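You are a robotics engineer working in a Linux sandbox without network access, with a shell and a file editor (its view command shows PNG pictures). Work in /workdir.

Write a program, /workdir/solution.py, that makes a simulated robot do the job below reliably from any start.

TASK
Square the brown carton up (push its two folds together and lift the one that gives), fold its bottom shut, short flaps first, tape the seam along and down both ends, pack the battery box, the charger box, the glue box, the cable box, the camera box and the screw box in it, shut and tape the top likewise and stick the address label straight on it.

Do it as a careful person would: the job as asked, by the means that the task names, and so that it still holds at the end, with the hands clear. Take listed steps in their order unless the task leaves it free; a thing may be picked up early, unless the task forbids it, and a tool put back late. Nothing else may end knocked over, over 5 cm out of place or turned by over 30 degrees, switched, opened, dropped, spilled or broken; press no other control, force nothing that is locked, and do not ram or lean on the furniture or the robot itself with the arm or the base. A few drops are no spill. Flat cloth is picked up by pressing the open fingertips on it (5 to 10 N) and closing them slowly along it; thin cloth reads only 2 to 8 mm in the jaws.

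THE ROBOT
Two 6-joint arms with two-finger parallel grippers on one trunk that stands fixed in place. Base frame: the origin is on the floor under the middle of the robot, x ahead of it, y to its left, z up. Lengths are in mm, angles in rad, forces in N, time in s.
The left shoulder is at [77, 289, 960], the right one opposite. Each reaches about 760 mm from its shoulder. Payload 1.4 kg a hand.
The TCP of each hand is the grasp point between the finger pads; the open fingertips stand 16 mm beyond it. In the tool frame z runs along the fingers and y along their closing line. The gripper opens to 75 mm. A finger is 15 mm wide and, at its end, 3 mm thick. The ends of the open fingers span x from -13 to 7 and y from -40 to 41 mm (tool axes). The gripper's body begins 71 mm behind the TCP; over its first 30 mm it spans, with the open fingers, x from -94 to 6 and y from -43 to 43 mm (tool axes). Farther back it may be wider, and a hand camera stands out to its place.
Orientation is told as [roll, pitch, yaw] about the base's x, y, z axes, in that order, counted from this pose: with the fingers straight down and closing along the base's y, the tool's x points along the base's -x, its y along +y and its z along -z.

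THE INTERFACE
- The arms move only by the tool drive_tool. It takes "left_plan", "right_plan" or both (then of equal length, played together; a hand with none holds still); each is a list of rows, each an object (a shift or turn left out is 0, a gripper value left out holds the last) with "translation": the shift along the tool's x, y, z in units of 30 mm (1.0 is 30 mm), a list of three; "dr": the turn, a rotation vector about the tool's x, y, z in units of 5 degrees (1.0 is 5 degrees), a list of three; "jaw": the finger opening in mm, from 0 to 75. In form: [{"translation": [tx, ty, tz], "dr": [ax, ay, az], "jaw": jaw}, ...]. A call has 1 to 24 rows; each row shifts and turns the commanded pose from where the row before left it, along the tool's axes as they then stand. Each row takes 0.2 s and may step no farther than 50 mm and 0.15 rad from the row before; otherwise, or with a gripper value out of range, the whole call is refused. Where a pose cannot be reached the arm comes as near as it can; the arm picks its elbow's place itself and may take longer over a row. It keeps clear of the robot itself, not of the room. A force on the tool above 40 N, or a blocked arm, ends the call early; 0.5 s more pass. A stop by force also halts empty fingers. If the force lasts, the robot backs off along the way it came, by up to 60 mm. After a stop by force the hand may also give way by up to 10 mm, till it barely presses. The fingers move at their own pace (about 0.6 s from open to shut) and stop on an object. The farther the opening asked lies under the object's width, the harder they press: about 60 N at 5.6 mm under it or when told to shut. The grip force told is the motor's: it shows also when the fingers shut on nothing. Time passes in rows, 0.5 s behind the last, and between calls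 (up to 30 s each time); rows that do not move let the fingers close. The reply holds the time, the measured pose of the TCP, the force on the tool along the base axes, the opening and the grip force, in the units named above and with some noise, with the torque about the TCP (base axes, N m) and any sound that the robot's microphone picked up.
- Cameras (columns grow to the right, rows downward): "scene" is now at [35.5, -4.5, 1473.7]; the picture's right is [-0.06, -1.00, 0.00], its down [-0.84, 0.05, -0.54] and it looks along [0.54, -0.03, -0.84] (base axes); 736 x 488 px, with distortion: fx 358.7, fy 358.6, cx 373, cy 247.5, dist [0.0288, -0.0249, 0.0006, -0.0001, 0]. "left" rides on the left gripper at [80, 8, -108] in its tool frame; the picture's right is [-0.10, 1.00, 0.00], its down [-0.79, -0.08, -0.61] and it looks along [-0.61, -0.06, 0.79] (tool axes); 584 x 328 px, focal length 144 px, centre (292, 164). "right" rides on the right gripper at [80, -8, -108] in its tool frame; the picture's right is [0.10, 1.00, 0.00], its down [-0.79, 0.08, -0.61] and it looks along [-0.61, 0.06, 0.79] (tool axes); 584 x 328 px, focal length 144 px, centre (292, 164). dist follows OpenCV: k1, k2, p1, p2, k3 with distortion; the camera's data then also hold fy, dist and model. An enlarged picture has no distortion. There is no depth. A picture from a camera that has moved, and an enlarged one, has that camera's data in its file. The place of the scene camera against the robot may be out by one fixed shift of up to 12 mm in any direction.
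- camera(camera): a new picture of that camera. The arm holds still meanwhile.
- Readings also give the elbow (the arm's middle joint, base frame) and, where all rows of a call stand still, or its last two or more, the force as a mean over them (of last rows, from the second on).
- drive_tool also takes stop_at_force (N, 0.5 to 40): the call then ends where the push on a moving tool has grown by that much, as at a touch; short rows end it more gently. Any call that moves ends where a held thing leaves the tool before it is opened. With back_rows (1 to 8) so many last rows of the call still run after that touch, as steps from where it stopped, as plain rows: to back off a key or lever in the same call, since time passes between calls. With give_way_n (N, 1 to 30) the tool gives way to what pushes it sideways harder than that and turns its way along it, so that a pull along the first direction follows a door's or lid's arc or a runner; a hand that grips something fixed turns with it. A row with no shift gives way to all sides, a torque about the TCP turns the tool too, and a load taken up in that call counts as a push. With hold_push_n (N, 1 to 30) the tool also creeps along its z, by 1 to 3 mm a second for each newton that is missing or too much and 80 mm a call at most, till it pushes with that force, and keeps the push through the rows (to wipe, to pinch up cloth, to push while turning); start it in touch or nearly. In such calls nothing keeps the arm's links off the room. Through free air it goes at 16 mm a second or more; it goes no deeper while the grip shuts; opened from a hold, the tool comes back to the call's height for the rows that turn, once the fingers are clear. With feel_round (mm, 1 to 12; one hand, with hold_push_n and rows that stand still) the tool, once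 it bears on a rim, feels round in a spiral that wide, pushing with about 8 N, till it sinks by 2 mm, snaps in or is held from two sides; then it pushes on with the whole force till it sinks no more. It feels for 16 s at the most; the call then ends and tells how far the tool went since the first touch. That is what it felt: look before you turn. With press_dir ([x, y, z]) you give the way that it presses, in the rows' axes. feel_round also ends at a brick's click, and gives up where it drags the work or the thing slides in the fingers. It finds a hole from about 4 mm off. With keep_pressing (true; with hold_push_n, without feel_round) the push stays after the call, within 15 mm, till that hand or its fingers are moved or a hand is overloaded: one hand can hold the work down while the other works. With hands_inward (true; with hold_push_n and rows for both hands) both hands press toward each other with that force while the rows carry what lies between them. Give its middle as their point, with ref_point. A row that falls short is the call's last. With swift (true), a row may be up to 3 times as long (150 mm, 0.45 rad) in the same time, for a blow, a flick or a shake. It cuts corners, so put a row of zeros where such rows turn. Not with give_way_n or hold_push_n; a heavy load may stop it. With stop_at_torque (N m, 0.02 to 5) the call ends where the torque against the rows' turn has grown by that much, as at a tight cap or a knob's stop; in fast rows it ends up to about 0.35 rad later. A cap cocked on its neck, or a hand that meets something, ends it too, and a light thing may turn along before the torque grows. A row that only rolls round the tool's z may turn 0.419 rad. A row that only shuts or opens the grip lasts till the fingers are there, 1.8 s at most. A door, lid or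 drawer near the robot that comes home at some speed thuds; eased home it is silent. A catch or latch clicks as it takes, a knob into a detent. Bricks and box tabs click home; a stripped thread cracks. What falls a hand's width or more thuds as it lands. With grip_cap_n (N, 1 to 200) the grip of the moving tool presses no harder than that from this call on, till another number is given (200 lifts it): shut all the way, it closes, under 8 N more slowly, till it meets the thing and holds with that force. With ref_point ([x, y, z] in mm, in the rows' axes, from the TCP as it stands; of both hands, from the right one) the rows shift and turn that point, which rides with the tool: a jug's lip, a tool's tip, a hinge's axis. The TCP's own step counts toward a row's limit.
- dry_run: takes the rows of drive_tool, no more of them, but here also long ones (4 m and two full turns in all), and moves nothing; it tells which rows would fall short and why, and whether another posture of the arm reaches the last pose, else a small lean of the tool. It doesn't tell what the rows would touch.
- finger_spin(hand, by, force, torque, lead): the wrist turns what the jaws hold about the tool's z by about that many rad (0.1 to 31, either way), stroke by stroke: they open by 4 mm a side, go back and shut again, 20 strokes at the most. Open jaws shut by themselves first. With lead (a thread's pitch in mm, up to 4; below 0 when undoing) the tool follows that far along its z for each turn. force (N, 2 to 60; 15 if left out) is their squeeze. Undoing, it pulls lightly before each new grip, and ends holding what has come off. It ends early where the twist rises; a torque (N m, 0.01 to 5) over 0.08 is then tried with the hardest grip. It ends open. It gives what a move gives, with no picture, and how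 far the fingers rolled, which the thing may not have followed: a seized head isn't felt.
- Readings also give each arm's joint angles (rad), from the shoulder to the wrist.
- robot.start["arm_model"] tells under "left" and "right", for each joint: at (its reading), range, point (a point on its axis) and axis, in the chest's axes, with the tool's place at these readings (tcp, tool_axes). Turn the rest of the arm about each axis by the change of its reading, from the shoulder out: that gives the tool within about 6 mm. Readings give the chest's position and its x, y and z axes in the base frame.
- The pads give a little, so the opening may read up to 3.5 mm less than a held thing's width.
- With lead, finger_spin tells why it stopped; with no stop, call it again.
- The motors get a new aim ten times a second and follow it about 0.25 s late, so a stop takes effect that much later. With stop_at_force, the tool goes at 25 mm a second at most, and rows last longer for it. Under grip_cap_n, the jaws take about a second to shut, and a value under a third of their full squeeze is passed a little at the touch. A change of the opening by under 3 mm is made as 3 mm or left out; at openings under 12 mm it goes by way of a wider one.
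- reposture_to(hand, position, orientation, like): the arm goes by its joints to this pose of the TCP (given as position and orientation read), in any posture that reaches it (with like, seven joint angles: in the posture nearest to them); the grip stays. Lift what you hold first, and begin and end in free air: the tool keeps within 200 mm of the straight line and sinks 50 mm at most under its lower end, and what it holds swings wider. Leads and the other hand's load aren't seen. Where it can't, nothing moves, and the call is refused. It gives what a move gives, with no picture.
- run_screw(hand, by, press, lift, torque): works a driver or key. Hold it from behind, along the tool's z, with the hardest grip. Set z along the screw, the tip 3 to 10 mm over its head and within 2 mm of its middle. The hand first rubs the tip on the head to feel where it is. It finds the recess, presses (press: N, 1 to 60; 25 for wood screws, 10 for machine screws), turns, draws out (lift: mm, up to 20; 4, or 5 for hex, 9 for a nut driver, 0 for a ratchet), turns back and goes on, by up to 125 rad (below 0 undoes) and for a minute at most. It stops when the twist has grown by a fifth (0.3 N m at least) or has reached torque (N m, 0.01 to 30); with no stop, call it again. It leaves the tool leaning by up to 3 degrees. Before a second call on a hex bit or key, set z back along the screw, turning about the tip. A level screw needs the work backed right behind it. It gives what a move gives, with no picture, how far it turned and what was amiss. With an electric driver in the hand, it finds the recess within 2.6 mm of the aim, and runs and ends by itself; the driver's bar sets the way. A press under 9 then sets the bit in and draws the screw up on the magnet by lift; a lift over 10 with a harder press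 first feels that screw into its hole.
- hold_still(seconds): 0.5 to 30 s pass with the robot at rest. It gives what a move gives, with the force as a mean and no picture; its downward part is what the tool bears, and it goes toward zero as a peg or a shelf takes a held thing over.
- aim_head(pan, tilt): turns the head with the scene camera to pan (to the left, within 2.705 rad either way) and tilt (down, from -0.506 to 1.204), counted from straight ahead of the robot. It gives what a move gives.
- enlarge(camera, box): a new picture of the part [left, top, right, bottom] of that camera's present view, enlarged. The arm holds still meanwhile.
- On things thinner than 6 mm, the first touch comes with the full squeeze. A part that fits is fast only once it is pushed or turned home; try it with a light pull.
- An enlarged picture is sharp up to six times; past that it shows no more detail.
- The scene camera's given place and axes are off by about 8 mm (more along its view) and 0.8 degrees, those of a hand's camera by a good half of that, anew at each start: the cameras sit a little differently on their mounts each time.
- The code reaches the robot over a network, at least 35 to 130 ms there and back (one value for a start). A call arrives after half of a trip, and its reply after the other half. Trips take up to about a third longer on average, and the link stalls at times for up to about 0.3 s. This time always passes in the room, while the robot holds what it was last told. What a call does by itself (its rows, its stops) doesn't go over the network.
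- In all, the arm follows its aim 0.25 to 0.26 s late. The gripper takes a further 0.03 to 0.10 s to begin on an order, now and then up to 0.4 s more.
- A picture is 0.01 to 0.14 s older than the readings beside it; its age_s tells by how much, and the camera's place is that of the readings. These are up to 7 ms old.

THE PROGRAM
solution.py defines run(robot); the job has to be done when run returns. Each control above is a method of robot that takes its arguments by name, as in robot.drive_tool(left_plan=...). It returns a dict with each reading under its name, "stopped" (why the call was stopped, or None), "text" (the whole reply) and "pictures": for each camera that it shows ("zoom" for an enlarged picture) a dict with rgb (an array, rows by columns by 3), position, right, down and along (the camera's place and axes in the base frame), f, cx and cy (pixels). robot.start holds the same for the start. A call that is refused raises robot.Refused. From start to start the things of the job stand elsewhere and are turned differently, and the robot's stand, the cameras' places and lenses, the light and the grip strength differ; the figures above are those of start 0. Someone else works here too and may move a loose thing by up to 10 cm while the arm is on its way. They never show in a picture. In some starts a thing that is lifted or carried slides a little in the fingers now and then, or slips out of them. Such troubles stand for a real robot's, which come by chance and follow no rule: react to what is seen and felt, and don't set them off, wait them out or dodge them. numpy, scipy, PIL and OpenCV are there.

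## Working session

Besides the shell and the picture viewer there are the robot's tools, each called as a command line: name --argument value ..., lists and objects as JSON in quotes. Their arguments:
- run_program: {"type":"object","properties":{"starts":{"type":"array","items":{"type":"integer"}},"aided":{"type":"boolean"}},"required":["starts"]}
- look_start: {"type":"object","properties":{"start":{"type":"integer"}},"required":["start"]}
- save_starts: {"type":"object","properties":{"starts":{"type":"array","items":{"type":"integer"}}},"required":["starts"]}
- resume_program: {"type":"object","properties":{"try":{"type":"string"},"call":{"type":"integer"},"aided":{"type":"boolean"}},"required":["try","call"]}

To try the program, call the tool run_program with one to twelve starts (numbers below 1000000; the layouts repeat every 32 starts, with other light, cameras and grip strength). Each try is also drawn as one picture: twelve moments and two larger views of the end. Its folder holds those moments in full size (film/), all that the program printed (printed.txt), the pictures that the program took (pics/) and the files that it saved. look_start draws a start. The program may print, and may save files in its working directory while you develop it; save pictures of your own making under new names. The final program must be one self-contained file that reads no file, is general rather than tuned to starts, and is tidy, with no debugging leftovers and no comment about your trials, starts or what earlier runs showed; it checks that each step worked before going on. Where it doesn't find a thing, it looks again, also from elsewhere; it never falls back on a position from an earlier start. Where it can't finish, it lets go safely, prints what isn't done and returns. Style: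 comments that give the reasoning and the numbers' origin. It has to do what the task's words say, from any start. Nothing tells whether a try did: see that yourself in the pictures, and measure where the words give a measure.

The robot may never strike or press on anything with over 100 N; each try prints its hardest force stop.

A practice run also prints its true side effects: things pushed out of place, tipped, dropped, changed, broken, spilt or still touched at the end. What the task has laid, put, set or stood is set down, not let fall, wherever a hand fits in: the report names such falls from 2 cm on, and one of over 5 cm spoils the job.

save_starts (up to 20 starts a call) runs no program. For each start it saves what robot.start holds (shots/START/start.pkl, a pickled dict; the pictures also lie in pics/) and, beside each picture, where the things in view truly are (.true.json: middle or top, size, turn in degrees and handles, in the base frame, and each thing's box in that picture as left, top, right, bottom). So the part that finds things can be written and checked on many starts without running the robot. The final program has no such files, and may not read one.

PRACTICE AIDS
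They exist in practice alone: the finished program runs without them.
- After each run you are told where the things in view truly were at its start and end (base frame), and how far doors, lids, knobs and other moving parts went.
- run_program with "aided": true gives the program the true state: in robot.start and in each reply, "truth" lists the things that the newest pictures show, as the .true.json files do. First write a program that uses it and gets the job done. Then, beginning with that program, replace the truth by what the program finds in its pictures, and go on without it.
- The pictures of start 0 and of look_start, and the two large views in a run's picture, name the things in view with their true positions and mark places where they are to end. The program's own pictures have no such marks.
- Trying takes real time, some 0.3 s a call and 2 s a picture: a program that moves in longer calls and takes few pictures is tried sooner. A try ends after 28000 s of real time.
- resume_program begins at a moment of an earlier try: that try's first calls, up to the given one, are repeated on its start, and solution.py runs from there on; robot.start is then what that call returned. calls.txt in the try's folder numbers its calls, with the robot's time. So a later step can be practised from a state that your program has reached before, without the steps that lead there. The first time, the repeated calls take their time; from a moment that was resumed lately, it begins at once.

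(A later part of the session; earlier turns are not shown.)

run_program --starts '[1029,1042,1044,1047,1028,1030,1031,1032]'

```text
start 1029: the program ran to its end; ended at 778 s after 471 calls; force stops 0; side effects: none; picture: runs/119_start1029/film.png
truly, at the start (base frame, mm): brown carton middle [440.0, -255.0, 742.0], turned -90.0 degrees; battery box middle [345.0, -55.0, 749.0], turned 165.0 degrees; brown carton inside top [395.0, -255.0, 828.0], turned -90.0 degrees; charger box middle [329.0, 20.0, 757.0], turned -3.0 degrees; glue box middle [391.0, 116.0, 753.0], turned 82.0 degrees; cable box middle [518.0, -70.0, 752.0], turned -33.0 degrees; camera box middle [508.0, 45.0, 751.0], turned -125.0 degrees; screw box middle [291.0, 178.0, 750.0], turned -126.0 degrees; address label middle [615.0, 0.0, 815.0], turned -90.0 degrees; brown carton left bottom flap middle [350.0, -220.0, 749.0], turned to 0.0 degrees (shut 90.0, open 0.0); brown carton front bottom flap middle [346.0, -255.0, 742.0], turned to 0.0 degrees (shut 90.0, open 0.0); brown carton left wall middle [440.0, -220.0, 749.0], turned to 2.0 degrees (shut 90.0, open 0.0); brown carton back bottom flap middle [346.0, -425.0, 752.0], turned to 0.0 degrees (shut 90.0, open 0.0); brown carton left top flap middle [530.0, -220.0, 749.0], turned to 0.0 degrees (shut 90.0, open 0.0); brown carton front top flap middle [534.0, -255.0, 742.0], turned to 0.0 degrees (shut 90.0, open 0.0); brown carton back wall middle [440.0, -425.0, 752.0], turned to 178.0 degrees (shut 90.0, open 0.0)
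truly, at the end (base frame, mm): brown carton middle [441.0, -48.0, 792.0], turned -92.0 degrees; battery box middle [401.0, 165.0, 749.0], turned 180.0 degrees; brown carton inside top [355.0, -44.0, 748.0], turned -92.0 degrees; charger box middle [428.0, 281.0, 757.0], turned -90.0 degrees; glue box middle [309.0, 300.0, 753.0], turned -180.0 degrees; cable box middle [501.0, 268.0, 752.0], turned -91.0 degrees; camera box middle [349.0, 237.0, 751.0], turned 180.0 degrees; screw box middle [291.0, 178.0, 750.0], turned -126.0 degrees; address label middle [615.0, 0.0, 815.0], turned -90.0 degrees; red tape gun middle [432.0, -721.0, 769.0], turned 4.0 degrees; brown carton right top flap middle [350.0, -164.0, 882.0], turned to 1.5 degrees (shut 90.0, open 0.0)
truly, parts that move: brown carton left bottom flap turns from 90 (shut) to 0 (open) degrees: 0 at the start, -1.8 to 158.9 on the way, 93.2 at the end; brown carton front bottom flap turns from 90 (shut) to 0 (open) degrees: 0 at the start, -0.1 to 90.7 on the way, 90.5 at the end; brown carton left wall turns from 90 (shut) to 0 (open) degrees: 2 at the start, 2 to 92.9 on the way, 90.3 at the end; brown carton back bottom flap turns from 90 (shut) to 0 (open) degrees: 0 at the start, 0 to 90.6 on the way, 90.5 at the end; brown carton left top flap turns from 90 (shut) to 0 (open) degrees: 0 at the start, 0 to 10.2 on the way, 1.4 at the end; brown carton front top flap turns from 90 (shut) to 0 (open) degrees: 0 at the start, -0.7 to 0.9 on the way, 0.2 at the end; brown carton back wall turns from 90 (shut) to 0 (open) degrees: 178 at the start, 45 to 178 on the way, 89.7 at the end; brown carton back top flap turns from 90 (shut) to 0 (open) degrees: 0 at the start, 0 to 1 on the way, 1 at the end
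stand it upright: the fingertips are not on the end walls
stand it upright: the carton is not in sight as it should be
stand it upright: the carton is not in sight as it should be
stand it upright: the carton is not in sight as it should be
stand it upright: the carton is not in sight as it should be
stand it upright: the carton is not in sight as it should be
Not done: stand it upright; pack the battery box; pack the charger box; pack the glue box; pack the cable box; pack the camera box; pack the screw box; fold the top flaps; tape the top; stick the label on

start 1042: the program ran to its end; ended at 818 s after 469 calls; force stops 0; side effects: order battery on the floor; order charger on the floor; order gun is still touched; picture: runs/119_start1042/film.png
truly, at the start (base frame, mm): brown carton middle [364.0, -332.0, 742.0], turned -91.0 degrees; battery box middle [304.0, -118.0, 749.0], turned 38.0 degrees; brown carton inside top [320.0, -331.0, 828.0], turned -91.0 degrees; charger box middle [377.0, 21.0, 757.0], turned 16.0 degrees; glue box middle [275.0, 40.0, 753.0], turned 54.0 degrees; cable box middle [442.0, -74.0, 752.0], turned -14.0 degrees; camera box middle [328.0, 143.0, 751.0], turned 112.0 degrees; screw box middle [482.0, 42.0, 750.0], turned -46.0 degrees; address label middle [581.0, 20.0, 815.0], turned -90.0 degrees; brown carton left wall middle [365.0, -297.0, 749.0], turned to 2.0 degrees (shut 90.0, open 0.0); brown carton front bottom flap middle [271.0, -330.0, 742.0], turned to 0.0 degrees (shut 90.0, open 0.0); brown carton left bottom flap middle [275.0, -295.0, 749.0], turned to 0.0 degrees (shut 90.0, open 0.0); brown carton back wall middle [360.0, -502.0, 752.0], turned to 178.0 degrees (shut 90.0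, open 0.0); brown carton back bottom flap middle [267.0, -500.0, 752.0], turned to 0.0 degrees (shut 90.0, open 0.0); brown carton front top flap middle [458.0, -335.0, 742.0], turned to 0.0 degrees (shut 90.0, open 0.0); brown carton left top flap middle [455.0, -299.0, 749.0], turned to 0.0 degrees (shut 90.0, open 0.0)
truly, at the end (base frame, mm): brown carton middle [391.0, 186.0, 876.0], turned -126.0 degrees; battery box middle [537.0, 399.0, 18.0], turned 134.0 degrees; brown carton inside top [462.0, 135.0, 921.0], turned -126.0 degrees; charger box middle [406.0, 700.0, 23.0], turned -4.0 degrees; glue box middle [302.0, 319.0, 753.0], turned -94.0 degrees; cable box middle [454.0, 312.0, 752.0], turned -26.0 degrees; camera box middle [277.0, 238.0, 751.0], turned -168.0 degrees; screw box middle [236.0, 284.0, 750.0], turned 90.0 degrees; address label middle [581.0, 20.0, 815.0], turned -90.0 degrees; red tape gun middle [102.0, -524.0, 999.0], turned 122.0 degrees
truly, parts that move: brown carton left wall turns from 90 (shut) to 0 (open) degrees: 2 at the start, 2 to 93 on the way, 87.7 at the end; brown carton front bottom flap turns from 90 (shut) to 0 (open) degrees: 0 at the start, -0.1 to 90.4 on the way, 90 at the end; brown carton left bottom flap turns from 90 (shut) to 0 (open) degrees: 0 at the start, -1 to 158 on the way, 95.5 at the end; brown carton back wall turns from 90 (shut) to 0 (open) degrees: 178 at the start, 45 to 178 on the way, 92.3 at the end; brown carton back bottom flap turns from 90 (shut) to 0 (open) degrees: 0 at the start, 0 to 90.4 on the way, 89.8 at the end; brown carton front top flap turns from 90 (shut) to 0 (open) degrees: 0 at the start, 0 to 1.1 on the way, 0.5 at the end; brown carton left top flap turns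 from 90 (shut) to 0 (open) degrees: 0 at the start, 0 to 1.5 on the way, 1.5 at the end; brown carton back top flap turns from 90 (shut) to 0 (open) degrees: 0 at the start, 0 to 0.8 on the way, 0.8 at the end
look round: the tape gun or the label is not where it was first seen
tape the bottom: a move was cut short (row 4 (row 4: the arm would meet the robot's body; short by 10.0 mm and 0.017 rad))
tape the bottom: the carton is not in sight as it should be
tape the bottom: the carton is not in sight as it should be
tape the bottom: the carton is not in sight as it should be
tape the bottom: the carton is not in sight as it should be
tape the bottom: the carton is not in sight as it should be
put the tape gun back: a move was cut short (row 5 (row 5: the arm would meet the robot's body; short by 15.0 mm and 0.0 rad))
put the tape gun back: a move was cut short (row 1 (row 1: the arm would meet the robot's body; short by 6.0 mm and 0.0 rad))
put the tape gun back: a move was cut short (row 1 (row 1: the arm would meet the robot's body; short by 8.0 mm and 0.0 rad))
put the tape gun back: a move was cut short (row 2 (row 2: the arm would meet the robot's body; short by 15.0 mm and 0.0 rad))
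put the tape gun back: a move was cut short (row 1 (row 1: the arm would meet the robot's body; short by 5.0 mm and 0.0 rad))
put the tape gun back: a move was cut short (row 2 (row 2: the arm would meet the robot's body; short by 18.0 mm and 0.0 rad))
Not done: tape the bottom; stand it upright; pack the battery box; pack the charger box; pack the glue box; pack the cable box; pack the camera box; pack the screw box; fold the top flaps; tape the top; stick the label on; put the tape gun back

start 1044: the program ran to its end; ended at 1546 s after 852 calls; force stops 0; side effects: none; picture: runs/119_start1044/film.png
truly, at the start (base frame, mm): brown carton middle [395.0, -302.0, 742.0], turned -9.0 degrees; battery box middle [323.0, -38.0, 749.0], turned -24.0 degrees; brown carton inside top [389.0, -346.0, 828.0], turned -9.0 degrees; charger box middle [346.0, 79.0, 757.0], turned -108.0 degrees; glue box middle [499.0, 49.0, 753.0], turned -120.0 degrees; cable box middle [452.0, -96.0, 752.0], turned 103.0 degrees; camera box middle [543.0, -86.0, 751.0], turned -55.0 degrees; screw box middle [578.0, 164.0, 750.0], turned -51.0 degrees; address label middle [633.0, -51.0, 815.0], turned -83.0 degrees; brown carton left top flap middle [375.0, -208.0, 749.0], turned to 0.0 degrees (shut 90.0, open 0.0); brown carton left wall middle [361.0, -297.0, 749.0], turned to 2.0 degrees (shut 90.0, open 0.0); brown carton front top flap middle [410.0, -209.0, 742.0], turned to 0.0 degrees (shut 90.0, open 0.0); brown carton left bottom flap middle [347.0, -385.0, 749.0], turned to 0.0 degrees (shut 90.0, open 0.0); brown carton front bottom flap middle [381.0, -395.0, 742.0], turned to 0.0 degrees (shut 90.0, open 0.0); brown carton back top flap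 middle [578.0, -235.0, 752.0], turned to 0.0 degrees (shut 90.0, open 0.0); brown carton back wall middle [563.0, -328.0, 752.0], turned to 178.0 degrees (shut 90.0, open 0.0)
truly, at the end (base frame, mm): brown carton middle [424.0, -134.0, 792.0], turned -44.0 degrees; address label middle [340.0, -239.0, 845.0], turned -133.0 degrees; brown carton back wall middle [302.0, -257.0, 792.0], turned to 89.0 degrees (shut 90.0, open 0.0); brown carton back top flap middle [332.0, -226.0, 843.0], turned to 90.1 degrees (shut 90.0, open 0.0); brown carton right top flap middle [421.0, -249.0, 838.0], turned to 91.2 degrees (shut 90.0, open 0.0); brown carton right wall middle [451.0, -280.0, 792.0], turned to 91.0 degrees (shut 90.0, open 0.0)
truly, parts that move: brown carton left top flap turns from 90 (shut) to 0 (open) degrees: 0 at the start, 0 to 149.7 on the way, 89.9 at the end; brown carton left wall turns from 90 (shut) to 0 (open) degrees: 2 at the start, 2 to 93.1 on the way, 91 at the end; brown carton front top flap turns from 90 (shut) to 0 (open) degrees: 0 at the start, 0 to 90.3 on the way, 90.2 at the end; brown carton left bottom flap turns from 90 (shut) to 0 (open) degrees: 0 at the start, -0.2 to 152.9 on the way, 89.7 at the end; brown carton front bottom flap turns from 90 (shut) to 0 (open) degrees: 0 at the start, -0.1 to 90.4 on the way, 90 at the end; brown carton back top flap turns from 90 (shut) to 0 (open) degrees: 0 at the start, -0.4 to 90.3 on the way, 90.1 at the end; brown carton back wall turns from 90 (shut) to 0 (open) degrees: 178 at the start, 45 to 178 on the way, 89 at the end; brown carton right top flap turns from 90 (shut) to 0 (open) degrees: -0 at the start, -0 to 154.6 on the way, 91.2 at the end
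The parcel is packed, taped and labelled.

start 1047: the program ran to its end; ended at 1294 s after 727 calls; force stops 0; side effects: none; picture: runs/119_start1047/film.png
truly, at the start (base frame, mm): brown carton middle [422.0, -252.0, 742.0], turned -61.0 degrees; battery box middle [477.0, 87.0, 749.0], turned 77.0 degrees; brown carton inside top [384.0, -274.0, 828.0], turned -61.0 degrees; charger box middle [329.0, 282.0, 757.0], turned -101.0 degrees; glue box middle [539.0, 205.0, 753.0], turned 178.0 degrees; cable box middle [480.0, -25.0, 752.0], turned -8.0 degrees; camera box middle [389.0, 77.0, 751.0], turned 179.0 degrees; screw box middle [311.0, 93.0, 750.0], turned -116.0 degrees; address label middle [646.0, 76.0, 815.0], turned -87.0 degrees; brown carton left bottom flap middle [327.0, -266.0, 749.0], turned to 0.0 degrees (shut 90.0, open 0.0); brown carton front bottom flap middle [341.0, -298.0, 742.0], turned to 0.0 degrees (shut 90.0, open 0.0); brown carton left wall middle [405.0, -221.0, 749.0], turned to 2.0 degrees (shut 90.0, open 0.0); brown carton left top flap middle [484.0, -177.0, 749.0], turned to 0.0 degrees (shut 90.0, open 0.0); brown carton front top flap middle [504.0, -206.0, 742.0], turned to 0.0 degrees (shut 90.0, open 0.0); brown carton back bottom flap middle [424.0, -446.0, 752.0], turned to 0.0 degrees (shut 90.0, open 0.0); brown carton back wall middle [506.0, -400.0, 752.0], turned to 178.0 degrees (shut 90.0, open 0.0)
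truly, at the end (base frame, mm): brown carton middle [493.0, -52.0, 792.0], turned -47.0 degrees; address label middle [401.0, -151.0, 846.0], turned -137.0 degrees
truly, parts that move: brown carton left bottom flap turns from 90 (shut) to 0 (open) degrees: 0 at the start, -0.2 to 157.4 on the way, 89.7 at the end; brown carton front bottom flap turns from 90 (shut) to 0 (open) degrees: 0 at the start, -0.1 to 90.6 on the way, 90 at the end; brown carton left wall turns from 90 (shut) to 0 (open) degrees: 2 at the start, 2 to 93.4 on the way, 90.3 at the end; brown carton left top flap turns from 90 (shut) to 0 (open) degrees: 0 at the start, 0 to 155.4 on the way, 91.7 at the end; brown carton front top flap turns from 90 (shut) to 0 (open) degrees: 0 at the start, 0 to 90.4 on the way, 90.3 at the end; brown carton back bottom flap turns from 90 (shut) to 0 (open) degrees: 0 at the start, 0 to 90.5 on the way, 90 at the end; brown carton back wall turns from 90 (shut) to 0 (open) degrees: 178 at the start, 45 to 178 on the way, 89.7 at the end; brown carton back top flap turns from 90 (shut) to 0 (open) degrees: 0 at the start, -0.2 to 90.4 on the way, 90.2 at the end
The parcel is packed, taped and labelled.

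start 1028: the program ran to its end; ended at 1429 s after 816 calls; force stops 0; side effects: none; picture: runs/119_start1028/film.png
truly, at the start (base frame, mm): battery box middle [385.0, -65.0, 749.0], turned 2.0 degrees; brown carton inside top [484.0, -221.0, 828.0], turned -90.0 degrees; charger box middle [469.0, -19.0, 757.0], turned 85.0 degrees; glue box middle [373.0, 155.0, 753.0], turned 14.0 degrees; cable box middle [545.0, -24.0, 752.0], turned 69.0 degrees; camera box middle [480.0, 163.0, 751.0], turned -36.0 degrees; screw box middle [622.0, 127.0, 750.0], turned 40.0 degrees; address label middle [665.0, 0.0, 815.0], turned -90.0 degrees; brown carton left bottom flap middle [439.0, -186.0, 749.0], turned to 0.0 degrees (shut 90.0, open 0.0); brown carton front bottom flap middle [435.0, -221.0, 742.0], turned to 0.0 degrees (shut 90.0, open 0.0); brown carton left wall middle [529.0, -186.0, 749.0], turned to 2.0 degrees (shut 90.0, open 0.0); brown carton back bottom flap middle [435.0, -391.0, 752.0], turned to 0.0 degrees (shut 90.0, open 0.0); brown carton back wall middle [528.0, -391.0, 752.0], turned to 178.0 degrees (shut 90.0, open 0.0); brown carton left top flap middle [619.0, -186.0, 749.0], turned to 0.0 degrees (shut 90.0, open 0.0); label feeder middle [691.0, 0.0, 777.0], turned -90.0 degrees
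truly, at the end (base frame, mm): brown carton middle [480.0, -71.0, 792.0], turned -43.0 degrees; address label middle [396.0, -173.0, 845.0], turned -133.0 degrees; brown carton back wall middle [357.0, -194.0, 792.0], turned to 88.1 degrees (shut 90.0, open 0.0)
truly, parts that move: brown carton left bottom flap turns from 90 (shut) to 0 (open) degrees: 0 at the start, -1.9 to 164.3 on the way, 89.7 at the end; brown carton front bottom flap turns from 90 (shut) to 0 (open) degrees: 0 at the start, -0.1 to 90.4 on the way, 90 at the end; brown carton left wall turns from 90 (shut) to 0 (open) degrees: 2 at the start, 2 to 92.9 on the way, 91.9 at the end; brown carton back bottom flap turns from 90 (shut) to 0 (open) degrees: 0 at the start, 0 to 90.5 on the way, 90 at the end; brown carton back wall turns from 90 (shut) to 0 (open) degrees: 178 at the start, 45 to 178 on the way, 88.1 at the end; brown carton left top flap turns from 90 (shut) to 0 (open) degrees: 0 at the start, 0 to 149.7 on the way, 89.9 at the end; brown carton front top flap turns from 90 (shut) to 0 (open) degrees: 0 at the start, -0.5 to 90.3 on the way, 90.2 at the end; brown carton back top flap turns from 90 (shut) to 0 (open) degrees: 0 at the start, 0 to 90.3 on the way, 90.1 at the end
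The parcel is packed, taped and labelled.

start 1030: the program ran to its end; ended at 1542 s after 867 calls; force stops 0; side effects: none; picture: runs/119_start1030/film.png
truly, at the start (base frame, mm): battery box middle [377.0, 176.0, 749.0], turned -175.0 degrees; brown carton inside top [395.0, -55.0, 828.0], turned -90.0 degrees; charger box middle [277.0, 219.0, 757.0], turned 88.0 degrees; glue box middle [316.0, 311.0, 753.0], turned 32.0 degrees; cable box middle [499.0, 123.0, 752.0], turned 108.0 degrees; camera box middle [470.0, 236.0, 751.0], turned 79.0 degrees; screw box middle [525.0, 360.0, 750.0], turned -80.0 degrees; address label middle [615.0, 200.0, 815.0], turned -90.0 degrees; brown carton left bottom flap middle [350.0, -20.0, 749.0], turned to 0.0 degrees (shut 90.0, open 0.0); brown carton front bottom flap middle [346.0, -55.0, 742.0], turned to 0.0 degrees (shut 90.0, open 0.0); brown carton left wall middle [440.0, -20.0, 749.0], turned to 2.0 degrees (shut 90.0, open 0.0); brown carton back bottom flap middle [346.0, -225.0, 752.0], turned to 0.0 degrees (shut 90.0, open 0.0); brown carton back wall middle [440.0, -225.0, 752.0], turned to 178.0 degrees (shut 90.0, open 0.0); brown carton left top flap middle [530.0, -20.0, 749.0], turned to 0.0 degrees (shut 90.0, open 0.0); brown carton front top flap middle [534.0, -55.0, 742.0], turned to 0.0 degrees (shut 90.0, open 0.0); brown carton back top flap middle [534.0, -225.0, 752.0], turned to 0.0 degrees (shut 90.0, open 0.0)
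truly, at the end (base frame, mm): brown carton middle [487.0, -59.0, 792.0], turned -96.0 degrees; battery box middle [399.0, -46.0, 756.0], turned 85.0 degrees; charger box middle [455.0, -56.0, 762.0], turned 85.0 degrees; cable box middle [391.0, -42.0, 777.0], turned -99.0 degrees; camera box middle [445.0, -57.0, 790.0], turned 83.0 degrees; screw box middle [398.0, -44.0, 799.0], turned -95.0 degrees; address label middle [615.0, 200.0, 815.0], turned -90.0 degrees; red tape gun middle [453.0, -521.0, 769.0], turned 5.0 degrees
truly, parts that move: brown carton left bottom flap turns from 90 (shut) to 0 (open) degrees: 0 at the start, 0 to 157.4 on the way, 89.7 at the end; brown carton front bottom flap turns from 90 (shut) to 0 (open) degrees: 0 at the start, -0.1 to 90.4 on the way, 90 at the end; brown carton left wall turns from 90 (shut) to 0 (open) degrees: 2 at the start, 2 to 92.9 on the way, 88.7 at the end; brown carton back bottom flap turns from 90 (shut) to 0 (open) degrees: 0 at the start, 0 to 90.4 on the way, 90 at the end; brown carton back wall turns from 90 (shut) to 0 (open) degrees: 178 at the start, 45 to 178 on the way, 91.3 at the end; brown carton left top flap turns from 90 (shut) to 0 (open) degrees: 0 at the start, -1.3 to 124.8 on the way, 75.4 at the end; brown carton front top flap turns from 90 (shut) to 0 (open) degrees: 0 at the start, 0 to 5.5 on the way, 1.4 at the end; brown carton back top flap turns from 90 (shut) to 0 (open) degrees: 0 at the start, 0 to 17.5 on the way, 6.5 at the end
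fold the top flaps: a flap does not give
backing off: a move was cut short (row 8 (row 8: the arm would meet the other arm; short by 5.0 mm and 0.0 rad))
fold the top flaps: a flap does not give
fold the top flaps: a flap does not give
fold the top flaps: a flap does not give
fold the top flaps: a flap does not give
fold the top flaps: a flap does not give
Not done: fold the top flaps; tape the top; stick the label on

start 1031: the program ran to its end; ended at 1332 s after 761 calls; force stops 0; side effects: none; picture: runs/119_start1031/film.png
truly, at the start (base frame, mm): brown carton middle [470.0, -71.0, 742.0], turned -88.0 degrees; battery box middle [548.0, 250.0, 749.0], turned 145.0 degrees; brown carton inside top [426.0, -73.0, 828.0], turned -88.0 degrees; charger box middle [555.0, 368.0, 757.0], turned 29.0 degrees; glue box middle [422.0, 217.0, 753.0], turned 10.0 degrees; cable box middle [505.0, 135.0, 752.0], turned 14.0 degrees; camera box middle [673.0, 345.0, 751.0], turned 42.0 degrees; screw box middle [409.0, 397.0, 750.0], turned 130.0 degrees; address label middle [756.0, 188.0, 815.0], turned -84.0 degrees; brown carton left bottom flap middle [379.0, -39.0, 749.0], turned to 0.0 degrees (shut 90.0, open 0.0); brown carton front bottom flap middle [376.0, -74.0, 742.0], turned to 0.0 degrees (shut 90.0, open 0.0); brown carton left wall middle [469.0, -36.0, 749.0], turned to 2.0 degrees (shut 90.0, open 0.0); brown carton back bottom flap middle [383.0, -244.0, 752.0], turned to 0.0 degrees (shut 90.0, open 0.0); brown carton back wall middle [476.0, -241.0, 752.0], turned to 178.0 degrees (shut 90.0, open 0.0); brown carton left top flap middle [559.0, -32.0, 749.0], turned to 0.0 degrees (shut 90.0, open 0.0); brown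 carton front top flap middle [564.0, -67.0, 742.0], turned to 0.0 degrees (shut 90.0, open 0.0)
truly, at the end (base frame, mm): brown carton middle [499.0, -23.0, 792.0], turned -42.0 degrees; address label middle [420.0, -126.0, 845.0], turned -132.0 degrees
truly, parts that move: brown carton left bottom flap turns from 90 (shut) to 0 (open) degrees: 0 at the start, -0.3 to 153.6 on the way, 89.7 at the end; brown carton front bottom flap turns from 90 (shut) to 0 (open) degrees: 0 at the start, -0.1 to 90.3 on the way, 90 at the end; brown carton left wall turns from 90 (shut) to 0 (open) degrees: 2 at the start, 2 to 93 on the way, 91.7 at the end; brown carton back bottom flap turns from 90 (shut) to 0 (open) degrees: 0 at the start, 0 to 90.4 on the way, 90 at the end; brown carton back wall turns from 90 (shut) to 0 (open) degrees: 178 at the start, 45 to 178 on the way, 88.3 at the end; brown carton left top flap turns from 90 (shut) to 0 (open) degrees: 0 at the start, 0 to 155.8 on the way, 92.1 at the end; brown carton front top flap turns from 90 (shut) to 0 (open) degrees: 0 at the start, -1.3 to 90.4 on the way, 90.3 at the end; brown carton back top flap turns from 90 (shut) to 0 (open) degrees: 0 at the start, 0 to 90.3 on the way, 90.2 at the end
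The parcel is packed, taped and labelled.

start 1032: the program ran to its end; ended at 555 s after 277 calls; force stops 0; side effects: none; picture: runs/119_start1032/film.png
truly, at the start (base frame, mm): brown carton middle [496.0, -172.0, 742.0], turned -99.0 degrees; battery box middle [368.0, 43.0, 749.0], turned -103.0 degrees; brown carton inside top [452.0, -165.0, 828.0], turned -99.0 degrees; charger box middle [535.0, 92.0, 757.0], turned 8.0 degrees; glue box middle [390.0, 164.0, 753.0], turned -22.0 degrees; cable box middle [414.0, 265.0, 752.0], turned 1.0 degrees; camera box middle [561.0, 265.0, 751.0], turned 72.0 degrees; screw box middle [521.0, 7.0, 750.0], turned 42.0 degrees; address label middle [653.0, 166.0, 815.0], turned -82.0 degrees; brown carton left bottom flap middle [412.0, -123.0, 749.0], turned to 0.0 degrees (shut 90.0, open 0.0); brown carton front bottom flap middle [403.0, -158.0, 742.0], turned to 0.0 degrees (shut 90.0, open 0.0); brown carton left wall middle [501.0, -137.0, 749.0], turned to 2.0 degrees (shut 90.0, open 0.0); brown carton back bottom flap middle [377.0, -325.0, 752.0], turned to 0.0 degrees (shut 90.0, open 0.0); brown carton right bottom flap middle [375.0, -361.0, 745.0], turned to -0.0 degrees (shut 90.0, open 0.0); brown carton back wall middle [469.0, -340.0, 752.0], turned to 178.0 degrees (shut 90.0, open 0.0); brown carton left top flap middle [590.0, -151.0, 749.0], turned to 0.0 degrees (shut 90.0, open 0.0)
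truly, at the end (base frame, mm): brown carton middle [496.0, -172.0, 742.0], turned -99.0 degrees; battery box middle [368.0, 43.0, 749.0], turned -103.0 degrees; brown carton inside top [452.0, -165.0, 828.0], turned -99.0 degrees; charger box middle [535.0, 92.0, 757.0], turned 8.0 degrees; glue box middle [390.0, 164.0, 753.0], turned -22.0 degrees; cable box middle [414.0, 265.0, 752.0], turned 1.0 degrees; camera box middle [561.0, 265.0, 751.0], turned 72.0 degrees; screw box middle [521.0, 7.0, 750.0], turned 42.0 degrees; address label middle [653.0, 166.0, 815.0], turned -82.0 degrees; brown carton right bottom flap middle [375.0, -361.0, 745.0], turned to -0.0 degrees (shut 90.0, open 0.0); brown carton back bottom flap middle [377.0, -325.0, 752.0], turned to 0.0 degrees (shut 90.0, open 0.0)
truly, parts that move: brown carton left bottom flap turns from 90 (shut) to 0 (open) degrees: 0 at the start, 0 to 0 on the way, 0 at the end; brown carton front bottom flap turns from 90 (shut) to 0 (open) degrees: 0 at the start, 0 to 0 on the way, 0 at the end; brown carton left wall turns from 90 (shut) to 0 (open) degrees: 2 at the start, 2 to 2 on the way, 2 at the end; brown carton back bottom flap turns from 90 (shut) to 0 (open) degrees: 0 at the start, 0 to 0 on the way, 0 at the end; brown carton right bottom flap turns from 90 (shut) to 0 (open) degrees: -0 at the start, -0 to -0 on the way, -0 at the end; brown carton back wall turns from 90 (shut) to 0 (open) degrees: 178 at the start, 178 to 178 on the way, 178 at the end; brown carton left top flap turns from 90 (shut) to 0 (open) degrees: 0 at the start, 0 to 0 on the way, 0 at the end; brown carton front top flap turns from 90 (shut) to 0 (open) degrees: 0 at the start, 0 to 0 on the way, 0 at the end
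make room: the charger could not be picked up
make room: the charger could not be picked up
make room: the charger could not be picked up
make room: the charger could not be picked up
make room: the charger could not be picked up
make room: the charger could not be picked up
Not done: make room; square the carton up; turn its bottom up; fold the bottom flaps; tape the bottom; stand it upright; pack the battery box; pack the charger box; pack the glue box; pack the cable box; pack the camera box; pack the screw box; fold the top flaps; tape the top; stick the label on
```

```bash
cd /workdir && sed -n 1,420p src/job.py
```

```text
# ---------------------------------------------------------------- the job

class Job:
    def __init__(self, robot):
        self.robot, self.arms = robot, Arms(robot)
        self.scene = Scene(robot, self.arms)
        self.world, self.plan = self.scene.world, None
        self.held, self.packed, self.gun_home, self.tape_laid = {}, set(), None, False

    @property
    def carton(self):
        return self.world["carton"]

    @property
    def tipped(self):
        return round(self.carton[TIPPED])

    def supposing(self, entries, values):
        """The carton's state with these entries changed."""
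        state = self.carton.copy()
        state[entries] = values
        return state

    def expect(self, entries, values):
        """Note what a move should have done to the carton, so that the next look seeks it there."""
        self.world["carton"] = self.supposing(entries, values)

    def flaps(self, short):
        """The entries of the state for the short or the long flaps that are uppermost."""
        return np.array([0, 2]) + (4 if self.tipped == 1 else 8) + (0 if short else 1)

    def shut(self, short):
        """Flaps that are known to be shut for good have exactly 90 degrees."""
        return np.all(self.carton[self.flaps(short)] == 90)

    def long_flaps(self):
        """The angles of the near long flap, which is the left hand's, and of the far one."""
        angles = self.carton[self.flaps(short=False)]
        return angles[::-1] if self.tipped == 1 else angles

    def check_carton(self, *others):
        """Look at the carton with the arms out of the way; one that holds the gun is aside already."""
        self.scene.rest(*(hand for hand in HANDS if hand == "left" or hand not in self.held))
        if not others and self.tipped in TOP and self.shut(short=True) and not self.shut(short=False):
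            others = [self.supposing(self.flaps(short=False), angles) for angles in itertools.product((53, 25, 0), repeat=2)]
        self.scene.see_carton(*others)

    def confirm_carton(self):
        """Someone may have moved it while the hands were on their way."""
        before = self.carton
        if not self.scene.locate("carton", [self.scene.look_closer("carton")], (8, 8, 3), play=15) or distance(before, self.carton) > 12:
            raise Failed("the carton is not where it was")
        self.world["carton"] = before

    # ---- taking and putting

    def holds(self, hand):
        """Whether the hand still has its load; a lost one is forgotten."""
        if hand in self.held and self.held[hand][0] != "label" and self.arms.width(hand) < 10:
            print(f"the {self.held[hand][0]} has slipped out")
            self.forget(hand)
        return hand in self.held

    def forget(self, hand):
        arm = self.arms.arm[hand]
        arm.load, arm.point, arm.carried = (0.0, np.zeros(3)), TIP, EMPTY
        self.held.pop(hand, None)

    def note_grip(self, hand, name, grasp):
        arm, held = self.arms.arm[hand], inverse(grasp)
        self.held[hand] = name, grasp
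        self.scene.on_table.discard(name)
        arm.carried = balls_of(name, held)
        if name == "gun":
            arm.load = GUN_WEIGHT, held[0] + held[1] @ GUN_BALANCE

    def best_grasp(self, name, grasps):
        blocks = self.scene.blocks(name)
        return best_of(grasps, lambda grasp: self.plan.grasp_room(name, self.world[name], grasp, blocks))

    def still_there(self, hand, name):
        """Whether the hand sees the thing under it; if not, someone has moved it and it is sought anew."""
        if self.scene.locate_under(hand, name):
            return True
        self.scene.rest(hand)
        self.scene.find(name)
        return False

    def take(self, name, grasp):
        """Pick a thing up. False if it has been moved, so that the grasp must be chosen anew."""
        arms, scene, hand = self.arms, self.scene, hand_for(name)
        planned, width = compose(frame_of(name, self.world[name]), grasp), width_in(name, grasp)
        jaw = best_of((width + 24, width + 14), lambda jaw: 2 * scene.room(hand, planned, scene.blocks(name), jaw=jaw))[0]
        scene.go(hand, shifted(planned, 55 * Z), jaw=min(jaw, 75))
        if not self.still_there(hand, name):
            return False
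        pose = compose(frame_of(name, self.world[name]), grasp)
        if np.any(np.array(apart(pose, planned)) > (12, 8)):
            return False
        arms.line(hand, shifted(pose, 28 * Z), step=15)
        arms.settle(hand, tries=3)
        arms.line(hand, pose, step=8)
        arms.settle(hand, within=3, tries=1)
        # The fingers centre the thing between them; any other miss stays in the grasp.
        miss = pose[1].T @ (arms.pose(hand)[0] - pose[0]) * (1, 0, 1)
        arms.grip(hand, 0, grip_cap_n=200 if name == "gun" else 40)
        if not 10 < arms.grip(hand, 0) < width + 8:
            arms.grip(hand, min(jaw, 75))
            arms.shift(hand, 55 * Z, step=15)
            self.plan.missed.append(pose)
            raise Failed(f"the fingers did not close on the {name}")
        self.note_grip(hand, name, squared(shifted(grasp, grasp[1] @ miss)))
        self.world[name] = self.world[name] + skew_of(grasp) * Z
        arms.shift(hand, 55 * Z, step=12)
        return self.holds(hand)

    def let_go(self, hand, opening):
        if not self.holds(hand):
            raise Failed("the load was lost on the way")
        self.forget(hand)
        self.arms.grip(hand, min(self.arms.width(hand) + opening, 75), grip_cap_n=200)

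    def put(self, hand, place):
        """The hand aims 2 mm too low, so that the load stands before the fingers open."""
        arms, scene, (name, grasp) = self.arms, self.scene, self.held[hand]
        pose = compose(frame_of(name, place), grasp)
        scene.go(hand, shifted(pose, 55 * Z))
        arms.line(hand, shifted(pose, 14 * Z), step=12)
        arms.settle(hand, within=2.5, tries=2)
        arms.line(hand, shifted(pose, -2 * Z), step=4)
        too_high = max(-arms.lag(hand)[2], 0)
        if name in BOXES and too_high > 15 and place is not self.world[name]:
            # The box has slid far in the fingers, or another one (18 mm high at least) has come to lie here. It goes
            # back to where it was taken: the hand is in the way of a look, and a load is not carried off the table.
            arms.shift(hand, 60 * Z, step=15)
            self.put(hand, self.world[name])
            scene.rest(hand)
            scene.moved_boxes()
            raise Failed(f"the {name} did not come down at its new place")
        self.let_go(hand, 16)
        self.world[name] = np.array(place[:3])
        scene.on_table.add(name)
        arms.shift(hand, (60 + too_high) * Z, step=15)
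        scene.locate_under(hand, name)

    def refind(self, name):
        """Seek a thing that is neither in a hand nor known to be on the table."""
        if name not in self.scene.on_table and not self.holds(hand_for(name)):
            self.scene.rest()
            self.scene.find(name)

    def draw_near(self, name, end, lean):
        """A fingertip presses on the box with 3 N and takes it along."""
        arms, scene, start = self.arms, self.scene, self.world[name]
        scene.go("left", drawing_pose(name, start, lean, 35), jaw=0)
        if not self.still_there("left", name) or distance(start, self.world[name]) > 30:
            return
        start = self.world[name]
        arms.line("left", drawing_pose(name, start, lean, 12), step=12)
        arms.settle("left", within=2, tries=3)
        arms.line("left", drawing_pose(name, start, lean), push=-3 * Z, step=4)
        arms.line("left", drawing_pose(name, end, lean), step=8)
        arms.shift("left", 35 * Z, push=0 * Z, step=9)
        self.world[name] = vec(*arms.spot("left")[:2], start[2])
        self.still_there("left", name)

    def park(self, name, may_wait=False):
        """Move a box or the gun out of the way of the work, if possible to where it can be taken upright. One that
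        may wait is not dragged through a narrow gap, where it could catch and topple."""
        hand = hand_for(name)
        for _ in range(6):
            self.refind(name)
            if self.holds(hand):
                return self.put(hand, self.plan.parking(*self.held[hand])[0])
            grasps, blocks = grasps_for(name), self.scene.obstacles(name)
            marks = [min(self.plan.grasp_room(name, self.world[name], grasp, blocks), 0.6) - 0.3 * (abs(skew_of(grasp)) > 10) for grasp in grasps]
            if name in BOXES and max(marks) < 0.35:
                end, lean, mark = self.plan.drawing(name)
                if may_wait and max(*marks, mark - 0.7) < 0:
                    return
                if mark > max(max(marks) + 0.5, -0.5):
                    self.draw_near(name, end, lean)
                    continue
            likely = [grasps[k] for k in np.argsort(np.negative(marks), kind="stable")[:4] if marks[k] > max(max(marks) - 0.25, -0.6)]
            if not likely:
                raise Failed(f"the {name} lies out of reach")
            self.take(name, best_of(likely, lambda grasp: 0.4 + self.plan.parking(name, squared(grasp))[1])[0])
        raise Failed(f"the {name} could not be picked up")

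    def fetch(self, name):
        """Take a box or the gun with the upright grasp that its use needs."""
        for _ in range(5):
            self.refind(name)
            if self.holds(hand_for(name)):
                return
            grasp, mark = self.best_grasp(name, grasps_for(name, upright=True))
            if mark < 0.1:
                self.park(name)
            else:
                self.take(name, grasp)
        raise Failed(f"the {name} could not be picked up")

    # ---- getting ready

    def look_round(self):
        self.arms.start_afresh()
        self.scene.survey()
        self.plan, self.gun_home = Plan(self.scene), self.world["gun"].copy()

    def make_room(self):
        """Things in the way go first, the leftmost before the others; then the boxes that cannot be taken upright."""
        for name, _ in list(self.held.values()):
            self.park(name)
        for limit, names in ((0, ("gun", *BOXES)), (0.6, BOXES)):
            for name in sorted(names, key=lambda name: -self.world[name][1]):
                self.refind(name)
                if self.plan.out_of_the_way(name, self.world[name]) < limit:
                    self.park(name, may_wait=limit > 0)

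    def keep_room(self):
        """Someone may have moved a box back into the way."""
        self.scene.rest()
        for name in self.scene.moved_boxes():
            if self.plan.out_of_the_way(name, self.world[name]) < 0:
                self.park(name)
        self.scene.rest()

    def see_lying(self):
        """Look at the carton on its long wall. Once its walls have been raised, their angle is measured too."""
        self.scene.rest()
        if self.carton[WALLS] != FLAT:
            self.check_carton(*(self.supposing(WALLS, walls) for walls in (55, 20, 5)))
        elif not self.scene.locate("carton", [self.scene.look_closer("carton")], play=40):
            self.scene.find("carton")
            self.scene.turn_right_way_round(self.scene.look_closer("carton"))

    def slide_flat(self, end):
        """Two fingertips press on the carton, 4 N each, and take it along. If it stands askew, they flatten it first."""
        arms, start, walls = self.arms, self.carton[:3], self.carton[WALLS]
        across, blocks = turn(Z, -(start[2] + wrap(end[2] - start[2]) / 2)) @ Y, self.scene.blocks("carton")

        def poses(hand, option):
            spot = vec(0, -HALF_WIDE, TABLE + 2 * CARD) + SIDE[hand] * option[0] * across
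            way = [local(flat_between(start, end, t), *spot) for t in np.linspace(0, 1, 5)]
            facing = heading(way[2] - SHOULDER[hand])
            return [tip_at(point, leaning(facing, option[1], 0, 60 * SIDE[hand])) for point in way]

        def rating(hand, option):
            return min(self.scene.room(hand, pose, blocks, (0, 0, -4)) for pose in poses(hand, option)[::2])

        def above(hand, angle, height):
            """Over the upper layer's spot while the walls have this angle."""
            return shifted(ways[hand][0], turn(Z, start[2]) @ vec(0, 1 - cos(angle), sin(angle)) * 2 * HALF_WIDE + height * Z)

        spreads = (150, 110) if abs(across[1]) > 0.8 and walls < 10 else (110,)
        ways = both(lambda hand: poses(hand, best_of(itertools.product(spreads, (15, 30, 45, 0, 55)), functools.partial(rating, hand))[0]))
        for hand in HANDS:
            self.scene.go(hand, above(hand, walls, 30), jaw=0)
        arms.follow(both(lambda hand: [above(hand, angle, 12) for angle in (*np.arange(walls, FLAT, -10), 0)]), step=12)
        arms.together(lambda hand: ways[hand][0], lambda hand: -4 * Z, step=4)
        slip = both(lambda hand: (arms.spot(hand) - arms.spot(hand, ways[hand][0])) * (1, 1, 0))
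        arms.follow(both(lambda hand: [shifted(pose, slip[hand]) for pose in ways[hand][1:]]), step=8)
        for _ in range(2):
            # Friction holds the soft arms back: they go on by what they lack.
            lack = both(lambda hand: (arms.spot(hand, ways[hand][-1]) + slip[hand] - arms.spot(hand)) * (1, 1, 0))
            arms.together(lambda hand: shifted(arms.goal(hand), 0.8 * lack[hand]), step=6)
        arms.together(lambda hand: shifted(arms.goal(hand), -arms.lag(hand) * (1, 1, 0)))
        # Walls that have been up before spring back to about 7 degrees.
        self.expect([0, 1, 2, WALLS], (*end, min(walls, 7)))
        arms.together(lambda hand: shifted(arms.goal(hand), (29 + 3 * self.carton[WALLS]) * Z), lambda hand: 0 * Z, step=9)

    def lay_ready(self):
        """Drag the flat carton to the squaring place, 30 degrees at most at a time."""
        stops = self.plan.drag_route(self.carton[:3]) if distance(self.carton, self.plan.squaring) > 12 else []
        for stop in stops:
            for _ in range(8):
                if distance(self.carton, stop) < (12 if stop is stops[-1] else 25):
                    break
                self.slide_flat(flat_between(self.carton, stop, 30 / max(30, abs(wrap(stop[2] - self.carton[2])))))
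                self.see_lying()
            else:
                raise Failed("the flat carton does not follow the fingers")

    # ---- squaring up

    def hold_ledge(self):
        """The lower layer's flap juts 4 mm beyond the upper one's, with a gap between them: the left fingertip feels
        for the table, goes into that gap and holds the lower layer down."""
        arms, scene = self.arms, self.scene
        arms.arm["left"].point = TIP_CORNER
        scene.go("left", ledge_pose(self.carton, -150, TABLE + 30), jaw=0, but=["carton"] if self.carton[WALLS] < 10 else ())
        if not scene.locate("carton", [scene.look("left")], (4, 4, 1), play=10):
            self.confirm_carton()
        place = self.carton[:3]
        arms.line("left", ledge_pose(place, -150, TABLE + 10), step=10)
        arms.settle("left")
        arms.line("left", ledge_pose(place, -150, TABLE - 5), step=2)
        table = arms.spot("left")[2]
        # Right in against the upper layer before it presses, or it slips off the ledge; the carton yields by 4 mm.
        # A raised upper layer is no such stop, and would catch on a hand that had gone in as far.
        depth, yielded = (-125, 4) if self.carton[WALLS] < 4.5 else (-132, 0)
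        for ahead in (-146, depth - yielded):
            arms.line("left", ledge_pose(place, ahead, table + 6), step=4)
            arms.settle("left", within=1, tries=3)
        arms.line("left", ledge_pose(place, depth, table + 1), step=2)
        arms.line("left", arms.goal("left"), push=turn(Z, place[2]) @ LEDGE_PUSH, rows=4)
        self.expect(slice(2), local(place, yielded, 0, 0)[:2])

    def raise_wall(self, place, angles, table, force=1.5):
        push = turn(Z, place[2]) @ vec(0, sin(angles[-1] + 30), cos(angles[-1])) * force
        self.arms.follow({"right": [lifting_pose(place, angle, table) for angle in angles]}, push={"right": push}, step=6)

    def square_once(self):
        arms, scene, table = self.arms, self.scene, TABLE + 2.5
        self.hold_ledge()
        place, walls, K = self.carton[:3], self.carton[WALLS], turn(Z, self.carton[2])
        if walls < 25:
            beside = shifted(lifting_pose(place, 0), -K @ Y * 17)
            scene.go("right", shifted(beside, 30 * Z), jaw=0, but=["carton"])
            arms.line("right", shifted(beside, 10 * Z), step=10)
            arms.settle("right", within=2, tries=2)
            arms.line("right", shifted(beside, -3 * Z), push=-3 * Z, step=4)
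            table = arms.spot("right")[2]
            # Slowly, or the fingertip sticks on the table and then jumps at the card.
            arms.line("right", tip_at(local(place, -35, -286, table), beside[1]), push=K @ vec(0, 4, -3), step=1.5)
            self.raise_wall(place, (3, 6, 10), table, 3)
            self.raise_wall(place, (15, 20, 30, 40), table)
            self.expect(WALLS, 38)
            if not scene.locate("carton", [scene.look_closer("carton")], (8, 8, 3, 10)) or self.carton[WALLS] < 20:
                self.raise_wall(place, (30, 20, 10, 3), table, 0)
                self.expect(WALLS, FLAT + 1)
                raise Failed("the right fold did not give")
            walls = 40
        else:
            walls = max(walls - 25, 20)
            scene.go("right", shifted(lifting_pose(place, walls), -K @ Y * 40), jaw=0, but=["carton"])
        for angles in np.split(np.linspace(walls, 90, 6), 2):
            self.raise_wall(place, angles, table)
            # The creases alone hold the finger back by 20 mm at most.
            if np.linalg.norm(arms.lag("right")) > 35:
                self.raise_wall(place, np.linspace(angles[-1], 20, 4), table, 0)
                raise Failed("the walls are caught")
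        # The creases spring back by a third, and less the longer they are held: so the walls go as far as they can.
        self.raise_wall(place, (105, 120, 135, 148), table)
        arms.hold(8)
        self.raise_wall(place, (135, 120, 105, 90, 75, 60), table, 0)
        arms.shift("right", K @ vec(0, -50, 20))
        arms.line("left", arms.goal("left"), push=0 * Z, rows=3)
        arms.shift("left", K @ vec(-20, 0, 35), step=10)
        self.expect(WALLS, 88)

    def square_up(self):
        for tries in itertools.count():
            self.see_lying()
            if self.carton[WALLS] > 85:
                break
            if tries == 4:
                raise Failed("the walls spring back")
            self.keep_room()
            if self.carton[WALLS] < 25 or distance(self.carton, self.plan.squaring) > 50:
                self.lay_ready()
            self.square_once()
            self.arms.arm["left"].point = TIP
        self.plan.keep_out = self.plan.keep_out_when_square

    # ---- moving the carton

    def carry(self, way_from):
        """Both fingertips squeeze the end walls and take the carton through the stops that way_from gives."""
        self.keep_room()
        arms, way = self.arms, way_from(self.carton)
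        leans, mark = self.plan.pokes(way, self.scene.blocks("carton"))
        if mark < -0.6:
            raise Failed("the hands cannot get at the carton's ends")

        def go(stop, off=0.0, squeeze=0.0, effort=lambda hand: 0, higher=None, **options):
            arms.together(lambda hand: shifted(poke_pose(hand, stop, leans[hand], off), Z * (higher[hand] if higher else 0)),
                          lambda hand: turn(Z, stop[1]) @ Y * -SIDE[hand] * squeeze + effort(hand), **options)

        def share(last, stop, hand):
            """Each hand bears half the weight in the air, and half the friction, a third of that, on the table."""
            half = (CARTON_WEIGHT + BOX_WEIGHT * len(self.packed)) / 2
            if way[1][0][2] > way[0][0][2] + 1:
                return half * Z * (stop is not way[-1])
            return half / 3 * unit(poke_pose(hand, stop, leans[hand])[0] - poke_pose(hand, last, leans[hand])[0])

        for hand in HANDS:
            self.scene.go(hand, poke_pose(hand, way[0], leans[hand], 40), jaw=0)
        if not self.scene.locate("carton", [self.scene.look(hand) for hand in HANDS], (8, 8, 3, 3), play=15):
            self.confirm_carton()
        way = way_from(self.carton)
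        go(way[0], 17)
        arms.settle(*HANDS, within=2, tries=2)
        higher = both(lambda hand: 0.0)
        for last_try in (False, False, True):
            go(way[0], 2, higher=higher, step=5)
            go(way[0], squeeze=squeeze_for(way), higher=higher, rows=4)
            too_low = both(lambda hand: way[0][0][2] - arms.spot(hand)[2])
            if self.tipped or last_try or abs(too_low["left"] - too_low["right"]) < 3.5:
                break
            # Fingertips at unequal heights would shear the open tube, so they are set on anew.
            go(way[0], higher=higher, rows=3)
            higher = both(lambda hand: higher[hand] + too_low[hand])
            go(way[0], 17, higher=higher, step=8)
        if abs(np.linalg.norm(arms.spot("left") - arms.spot("right")) - 2 * (HALF_LONG + CARD)) > 15:
            raise Failed("the fingertips are not on the end walls")
        # An arm that pauses far behind its command may be taken for blocked, and would then let go.
        with arms.without_pause():
            for last, stop in zip(way, way[1:]):
                go(stop, squeeze=squeeze_for(way), effort=functools.partial(share, last, stop), step=18, rows=3)
            go(way[-1], rows=3)
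        go(way[-1], 40, step=8)

    def move_to(self, place):
        for _ in range(3):
            if distance(self.carton, place) < 14:
                return
            self.carry(lambda start: moving_way(start, place, self.tipped))
```

```bash
cd /workdir && for s in 1029 1042 1030 1032; do echo == $s; grep -n 'EXC\|=====' runs/119_start$s/log.txt | cut -c1-150 | head -24; done
```

```text
== 1029
1:[  0    0] ===== look round
59:[ 42   76] ===== make room
187:[149  219] ===== square the carton up
256:[206  346] ===== turn its bottom up
285:[228  384] ===== fold the bottom flaps
332:[274  481] ===== tape the bottom
452:[365  643] ===== stand it upright
517:[408  714]  EXC carry Failed('the fingertips are not on the end walls')
563:[452  754] ===== put the tape gun back
585:[470  775] ===== clear the hands
== 1042
1:[  0    0] ===== look round
48:[ 42   77]  EXC look_round Failed('the tape gun or the label is not where it was first seen')
108:[ 85  155] ===== make room
246:[200  323] ===== square the carton up
316:[258  454] ===== turn its bottom up
341:[276  488] ===== fold the bottom flaps
399:[324  587] ===== tape the bottom
501:[390  698]   EXC lay_tape Failed("a move was cut short (row 4 (row 4: the arm would meet the robot's body; short by 10.0 mm and 0.017 rad))")
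502:[390  698]  EXC tape Failed("a move was cut short (row 4 (row 4: the arm would meet the robot's body; short by 10.0 mm and 0.017 rad))")
520:[398  710]  EXC tape Failed('the carton is not in sight as it should be')
537:[405  720]  EXC tape Failed('the carton is not in sight as it should be')
554:[412  730]  EXC tape Failed('the carton is not in sight as it should be')
571:[419  741]  EXC tape Failed('the carton is not in sight as it should be')
588:[426  751]  EXC tape Failed('the carton is not in sight as it should be')
593:[429  760] ===== put the tape gun back
597:[432  765]   EXC put Failed("a move was cut short (row 5 (row 5: the arm would meet the robot's body; short by 15.0 mm and 0.0 rad))")
598:[432  765]  EXC return_gun Failed("a move was cut short (row 5 (row 5: the arm would meet the robot's body; short by 15.0 mm and 0.0 rad))")
606:[438  773]   EXC put Failed("a move was cut short (row 1 (row 1: the arm would meet the robot's body; short by 6.0 mm and 0.0 rad))")
607:[438  773]  EXC return_gun Failed("a move was cut short (row 1 (row 1: the arm would meet the robot's body; short by 6.0 mm and 0.0 rad))")
615:[444  780]   EXC put Failed("a move was cut short (row 1 (row 1: the arm would meet the robot's body; short by 8.0 mm and 0.0 rad))")
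616:[444  780]  EXC return_gun Failed("a move was cut short (row 1 (row 1: the arm would meet the robot's body; short by 8.0 mm and 0.0 rad))")
624:[450  788]   EXC put Failed("a move was cut short (row 2 (row 2: the arm would meet the robot's body; short by 15.0 mm and 0.0 rad))")
625:[450  788]  EXC return_gun Failed("a move was cut short (row 2 (row 2: the arm would meet the robot's body; short by 15.0 mm and 0.0 rad))")
633:[456  795]   EXC put Failed("a move was cut short (row 1 (row 1: the arm would meet the robot's body; short by 5.0 mm and 0.0 rad))")
== 1030
1:[  0    0] ===== look round
59:[ 42   78] ===== make room
122:[ 94  154] ===== square the carton up
219:[151  275] ===== turn its bottom up
244:[168  311] ===== fold the bottom flaps
302:[217  411] ===== tape the bottom
449:[311  580] ===== stand it upright
522:[363  670] ===== pack the battery box
545:[384  703] ===== pack the charger box
569:[406  741] ===== pack the glue box
593:[428  777] ===== pack the cable box
615:[448  814] ===== pack the camera box
641:[472  852] ===== pack the screw box
667:[496  889] ===== fold the top flaps
692:[519  925]  EXC fold_short_flaps Failed('a flap does not give')
696:[522  930]  EXC back_off Failed('a move was cut short (row 8 (row 8: the arm would meet the other arm; short by 5.0 mm and 0.0 rad))')
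763:[587 1043]  EXC crease_long_flaps Failed('a flap does not give')
830:[650 1159]  EXC crease_long_flaps Failed('a flap does not give')
896:[712 1274]  EXC crease_long_flaps Failed('a flap does not give')
964:[776 1391]  EXC crease_long_flaps Failed('a flap does not give')
1031:[839 1507]  EXC crease_long_flaps Failed('a flap does not give')
1036:[842 1512] ===== put the tape gun back
1059:[861 1534] ===== clear the hands
== 1032
1:[  0    0] ===== look round
59:[ 42   76] ===== make room
153:[ 79  160]   EXC park Failed('the charger could not be picked up')
154:[ 79  160]  EXC make_room Failed('the charger could not be picked up')
251:[118  238]   EXC park Failed('the charger could not be picked up')
252:[118  238]  EXC make_room Failed('the charger could not be picked up')
349:[157  317]   EXC park Failed('the charger could not be picked up')
350:[157  317]  EXC make_room Failed('the charger could not be picked up')
447:[196  395]   EXC park Failed('the charger could not be picked up')
448:[196  395]  EXC make_room Failed('the charger could not be picked up')
545:[235  474]   EXC park Failed('the charger could not be picked up')
546:[235  474]  EXC make_room Failed('the charger could not be picked up')
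643:[274  552]   EXC park Failed('the charger could not be picked up')
644:[274  552]  EXC make_room Failed('the charger could not be picked up')
649:[277  555] ===== put the tape gun back
651:[277  555] ===== clear the hands
```

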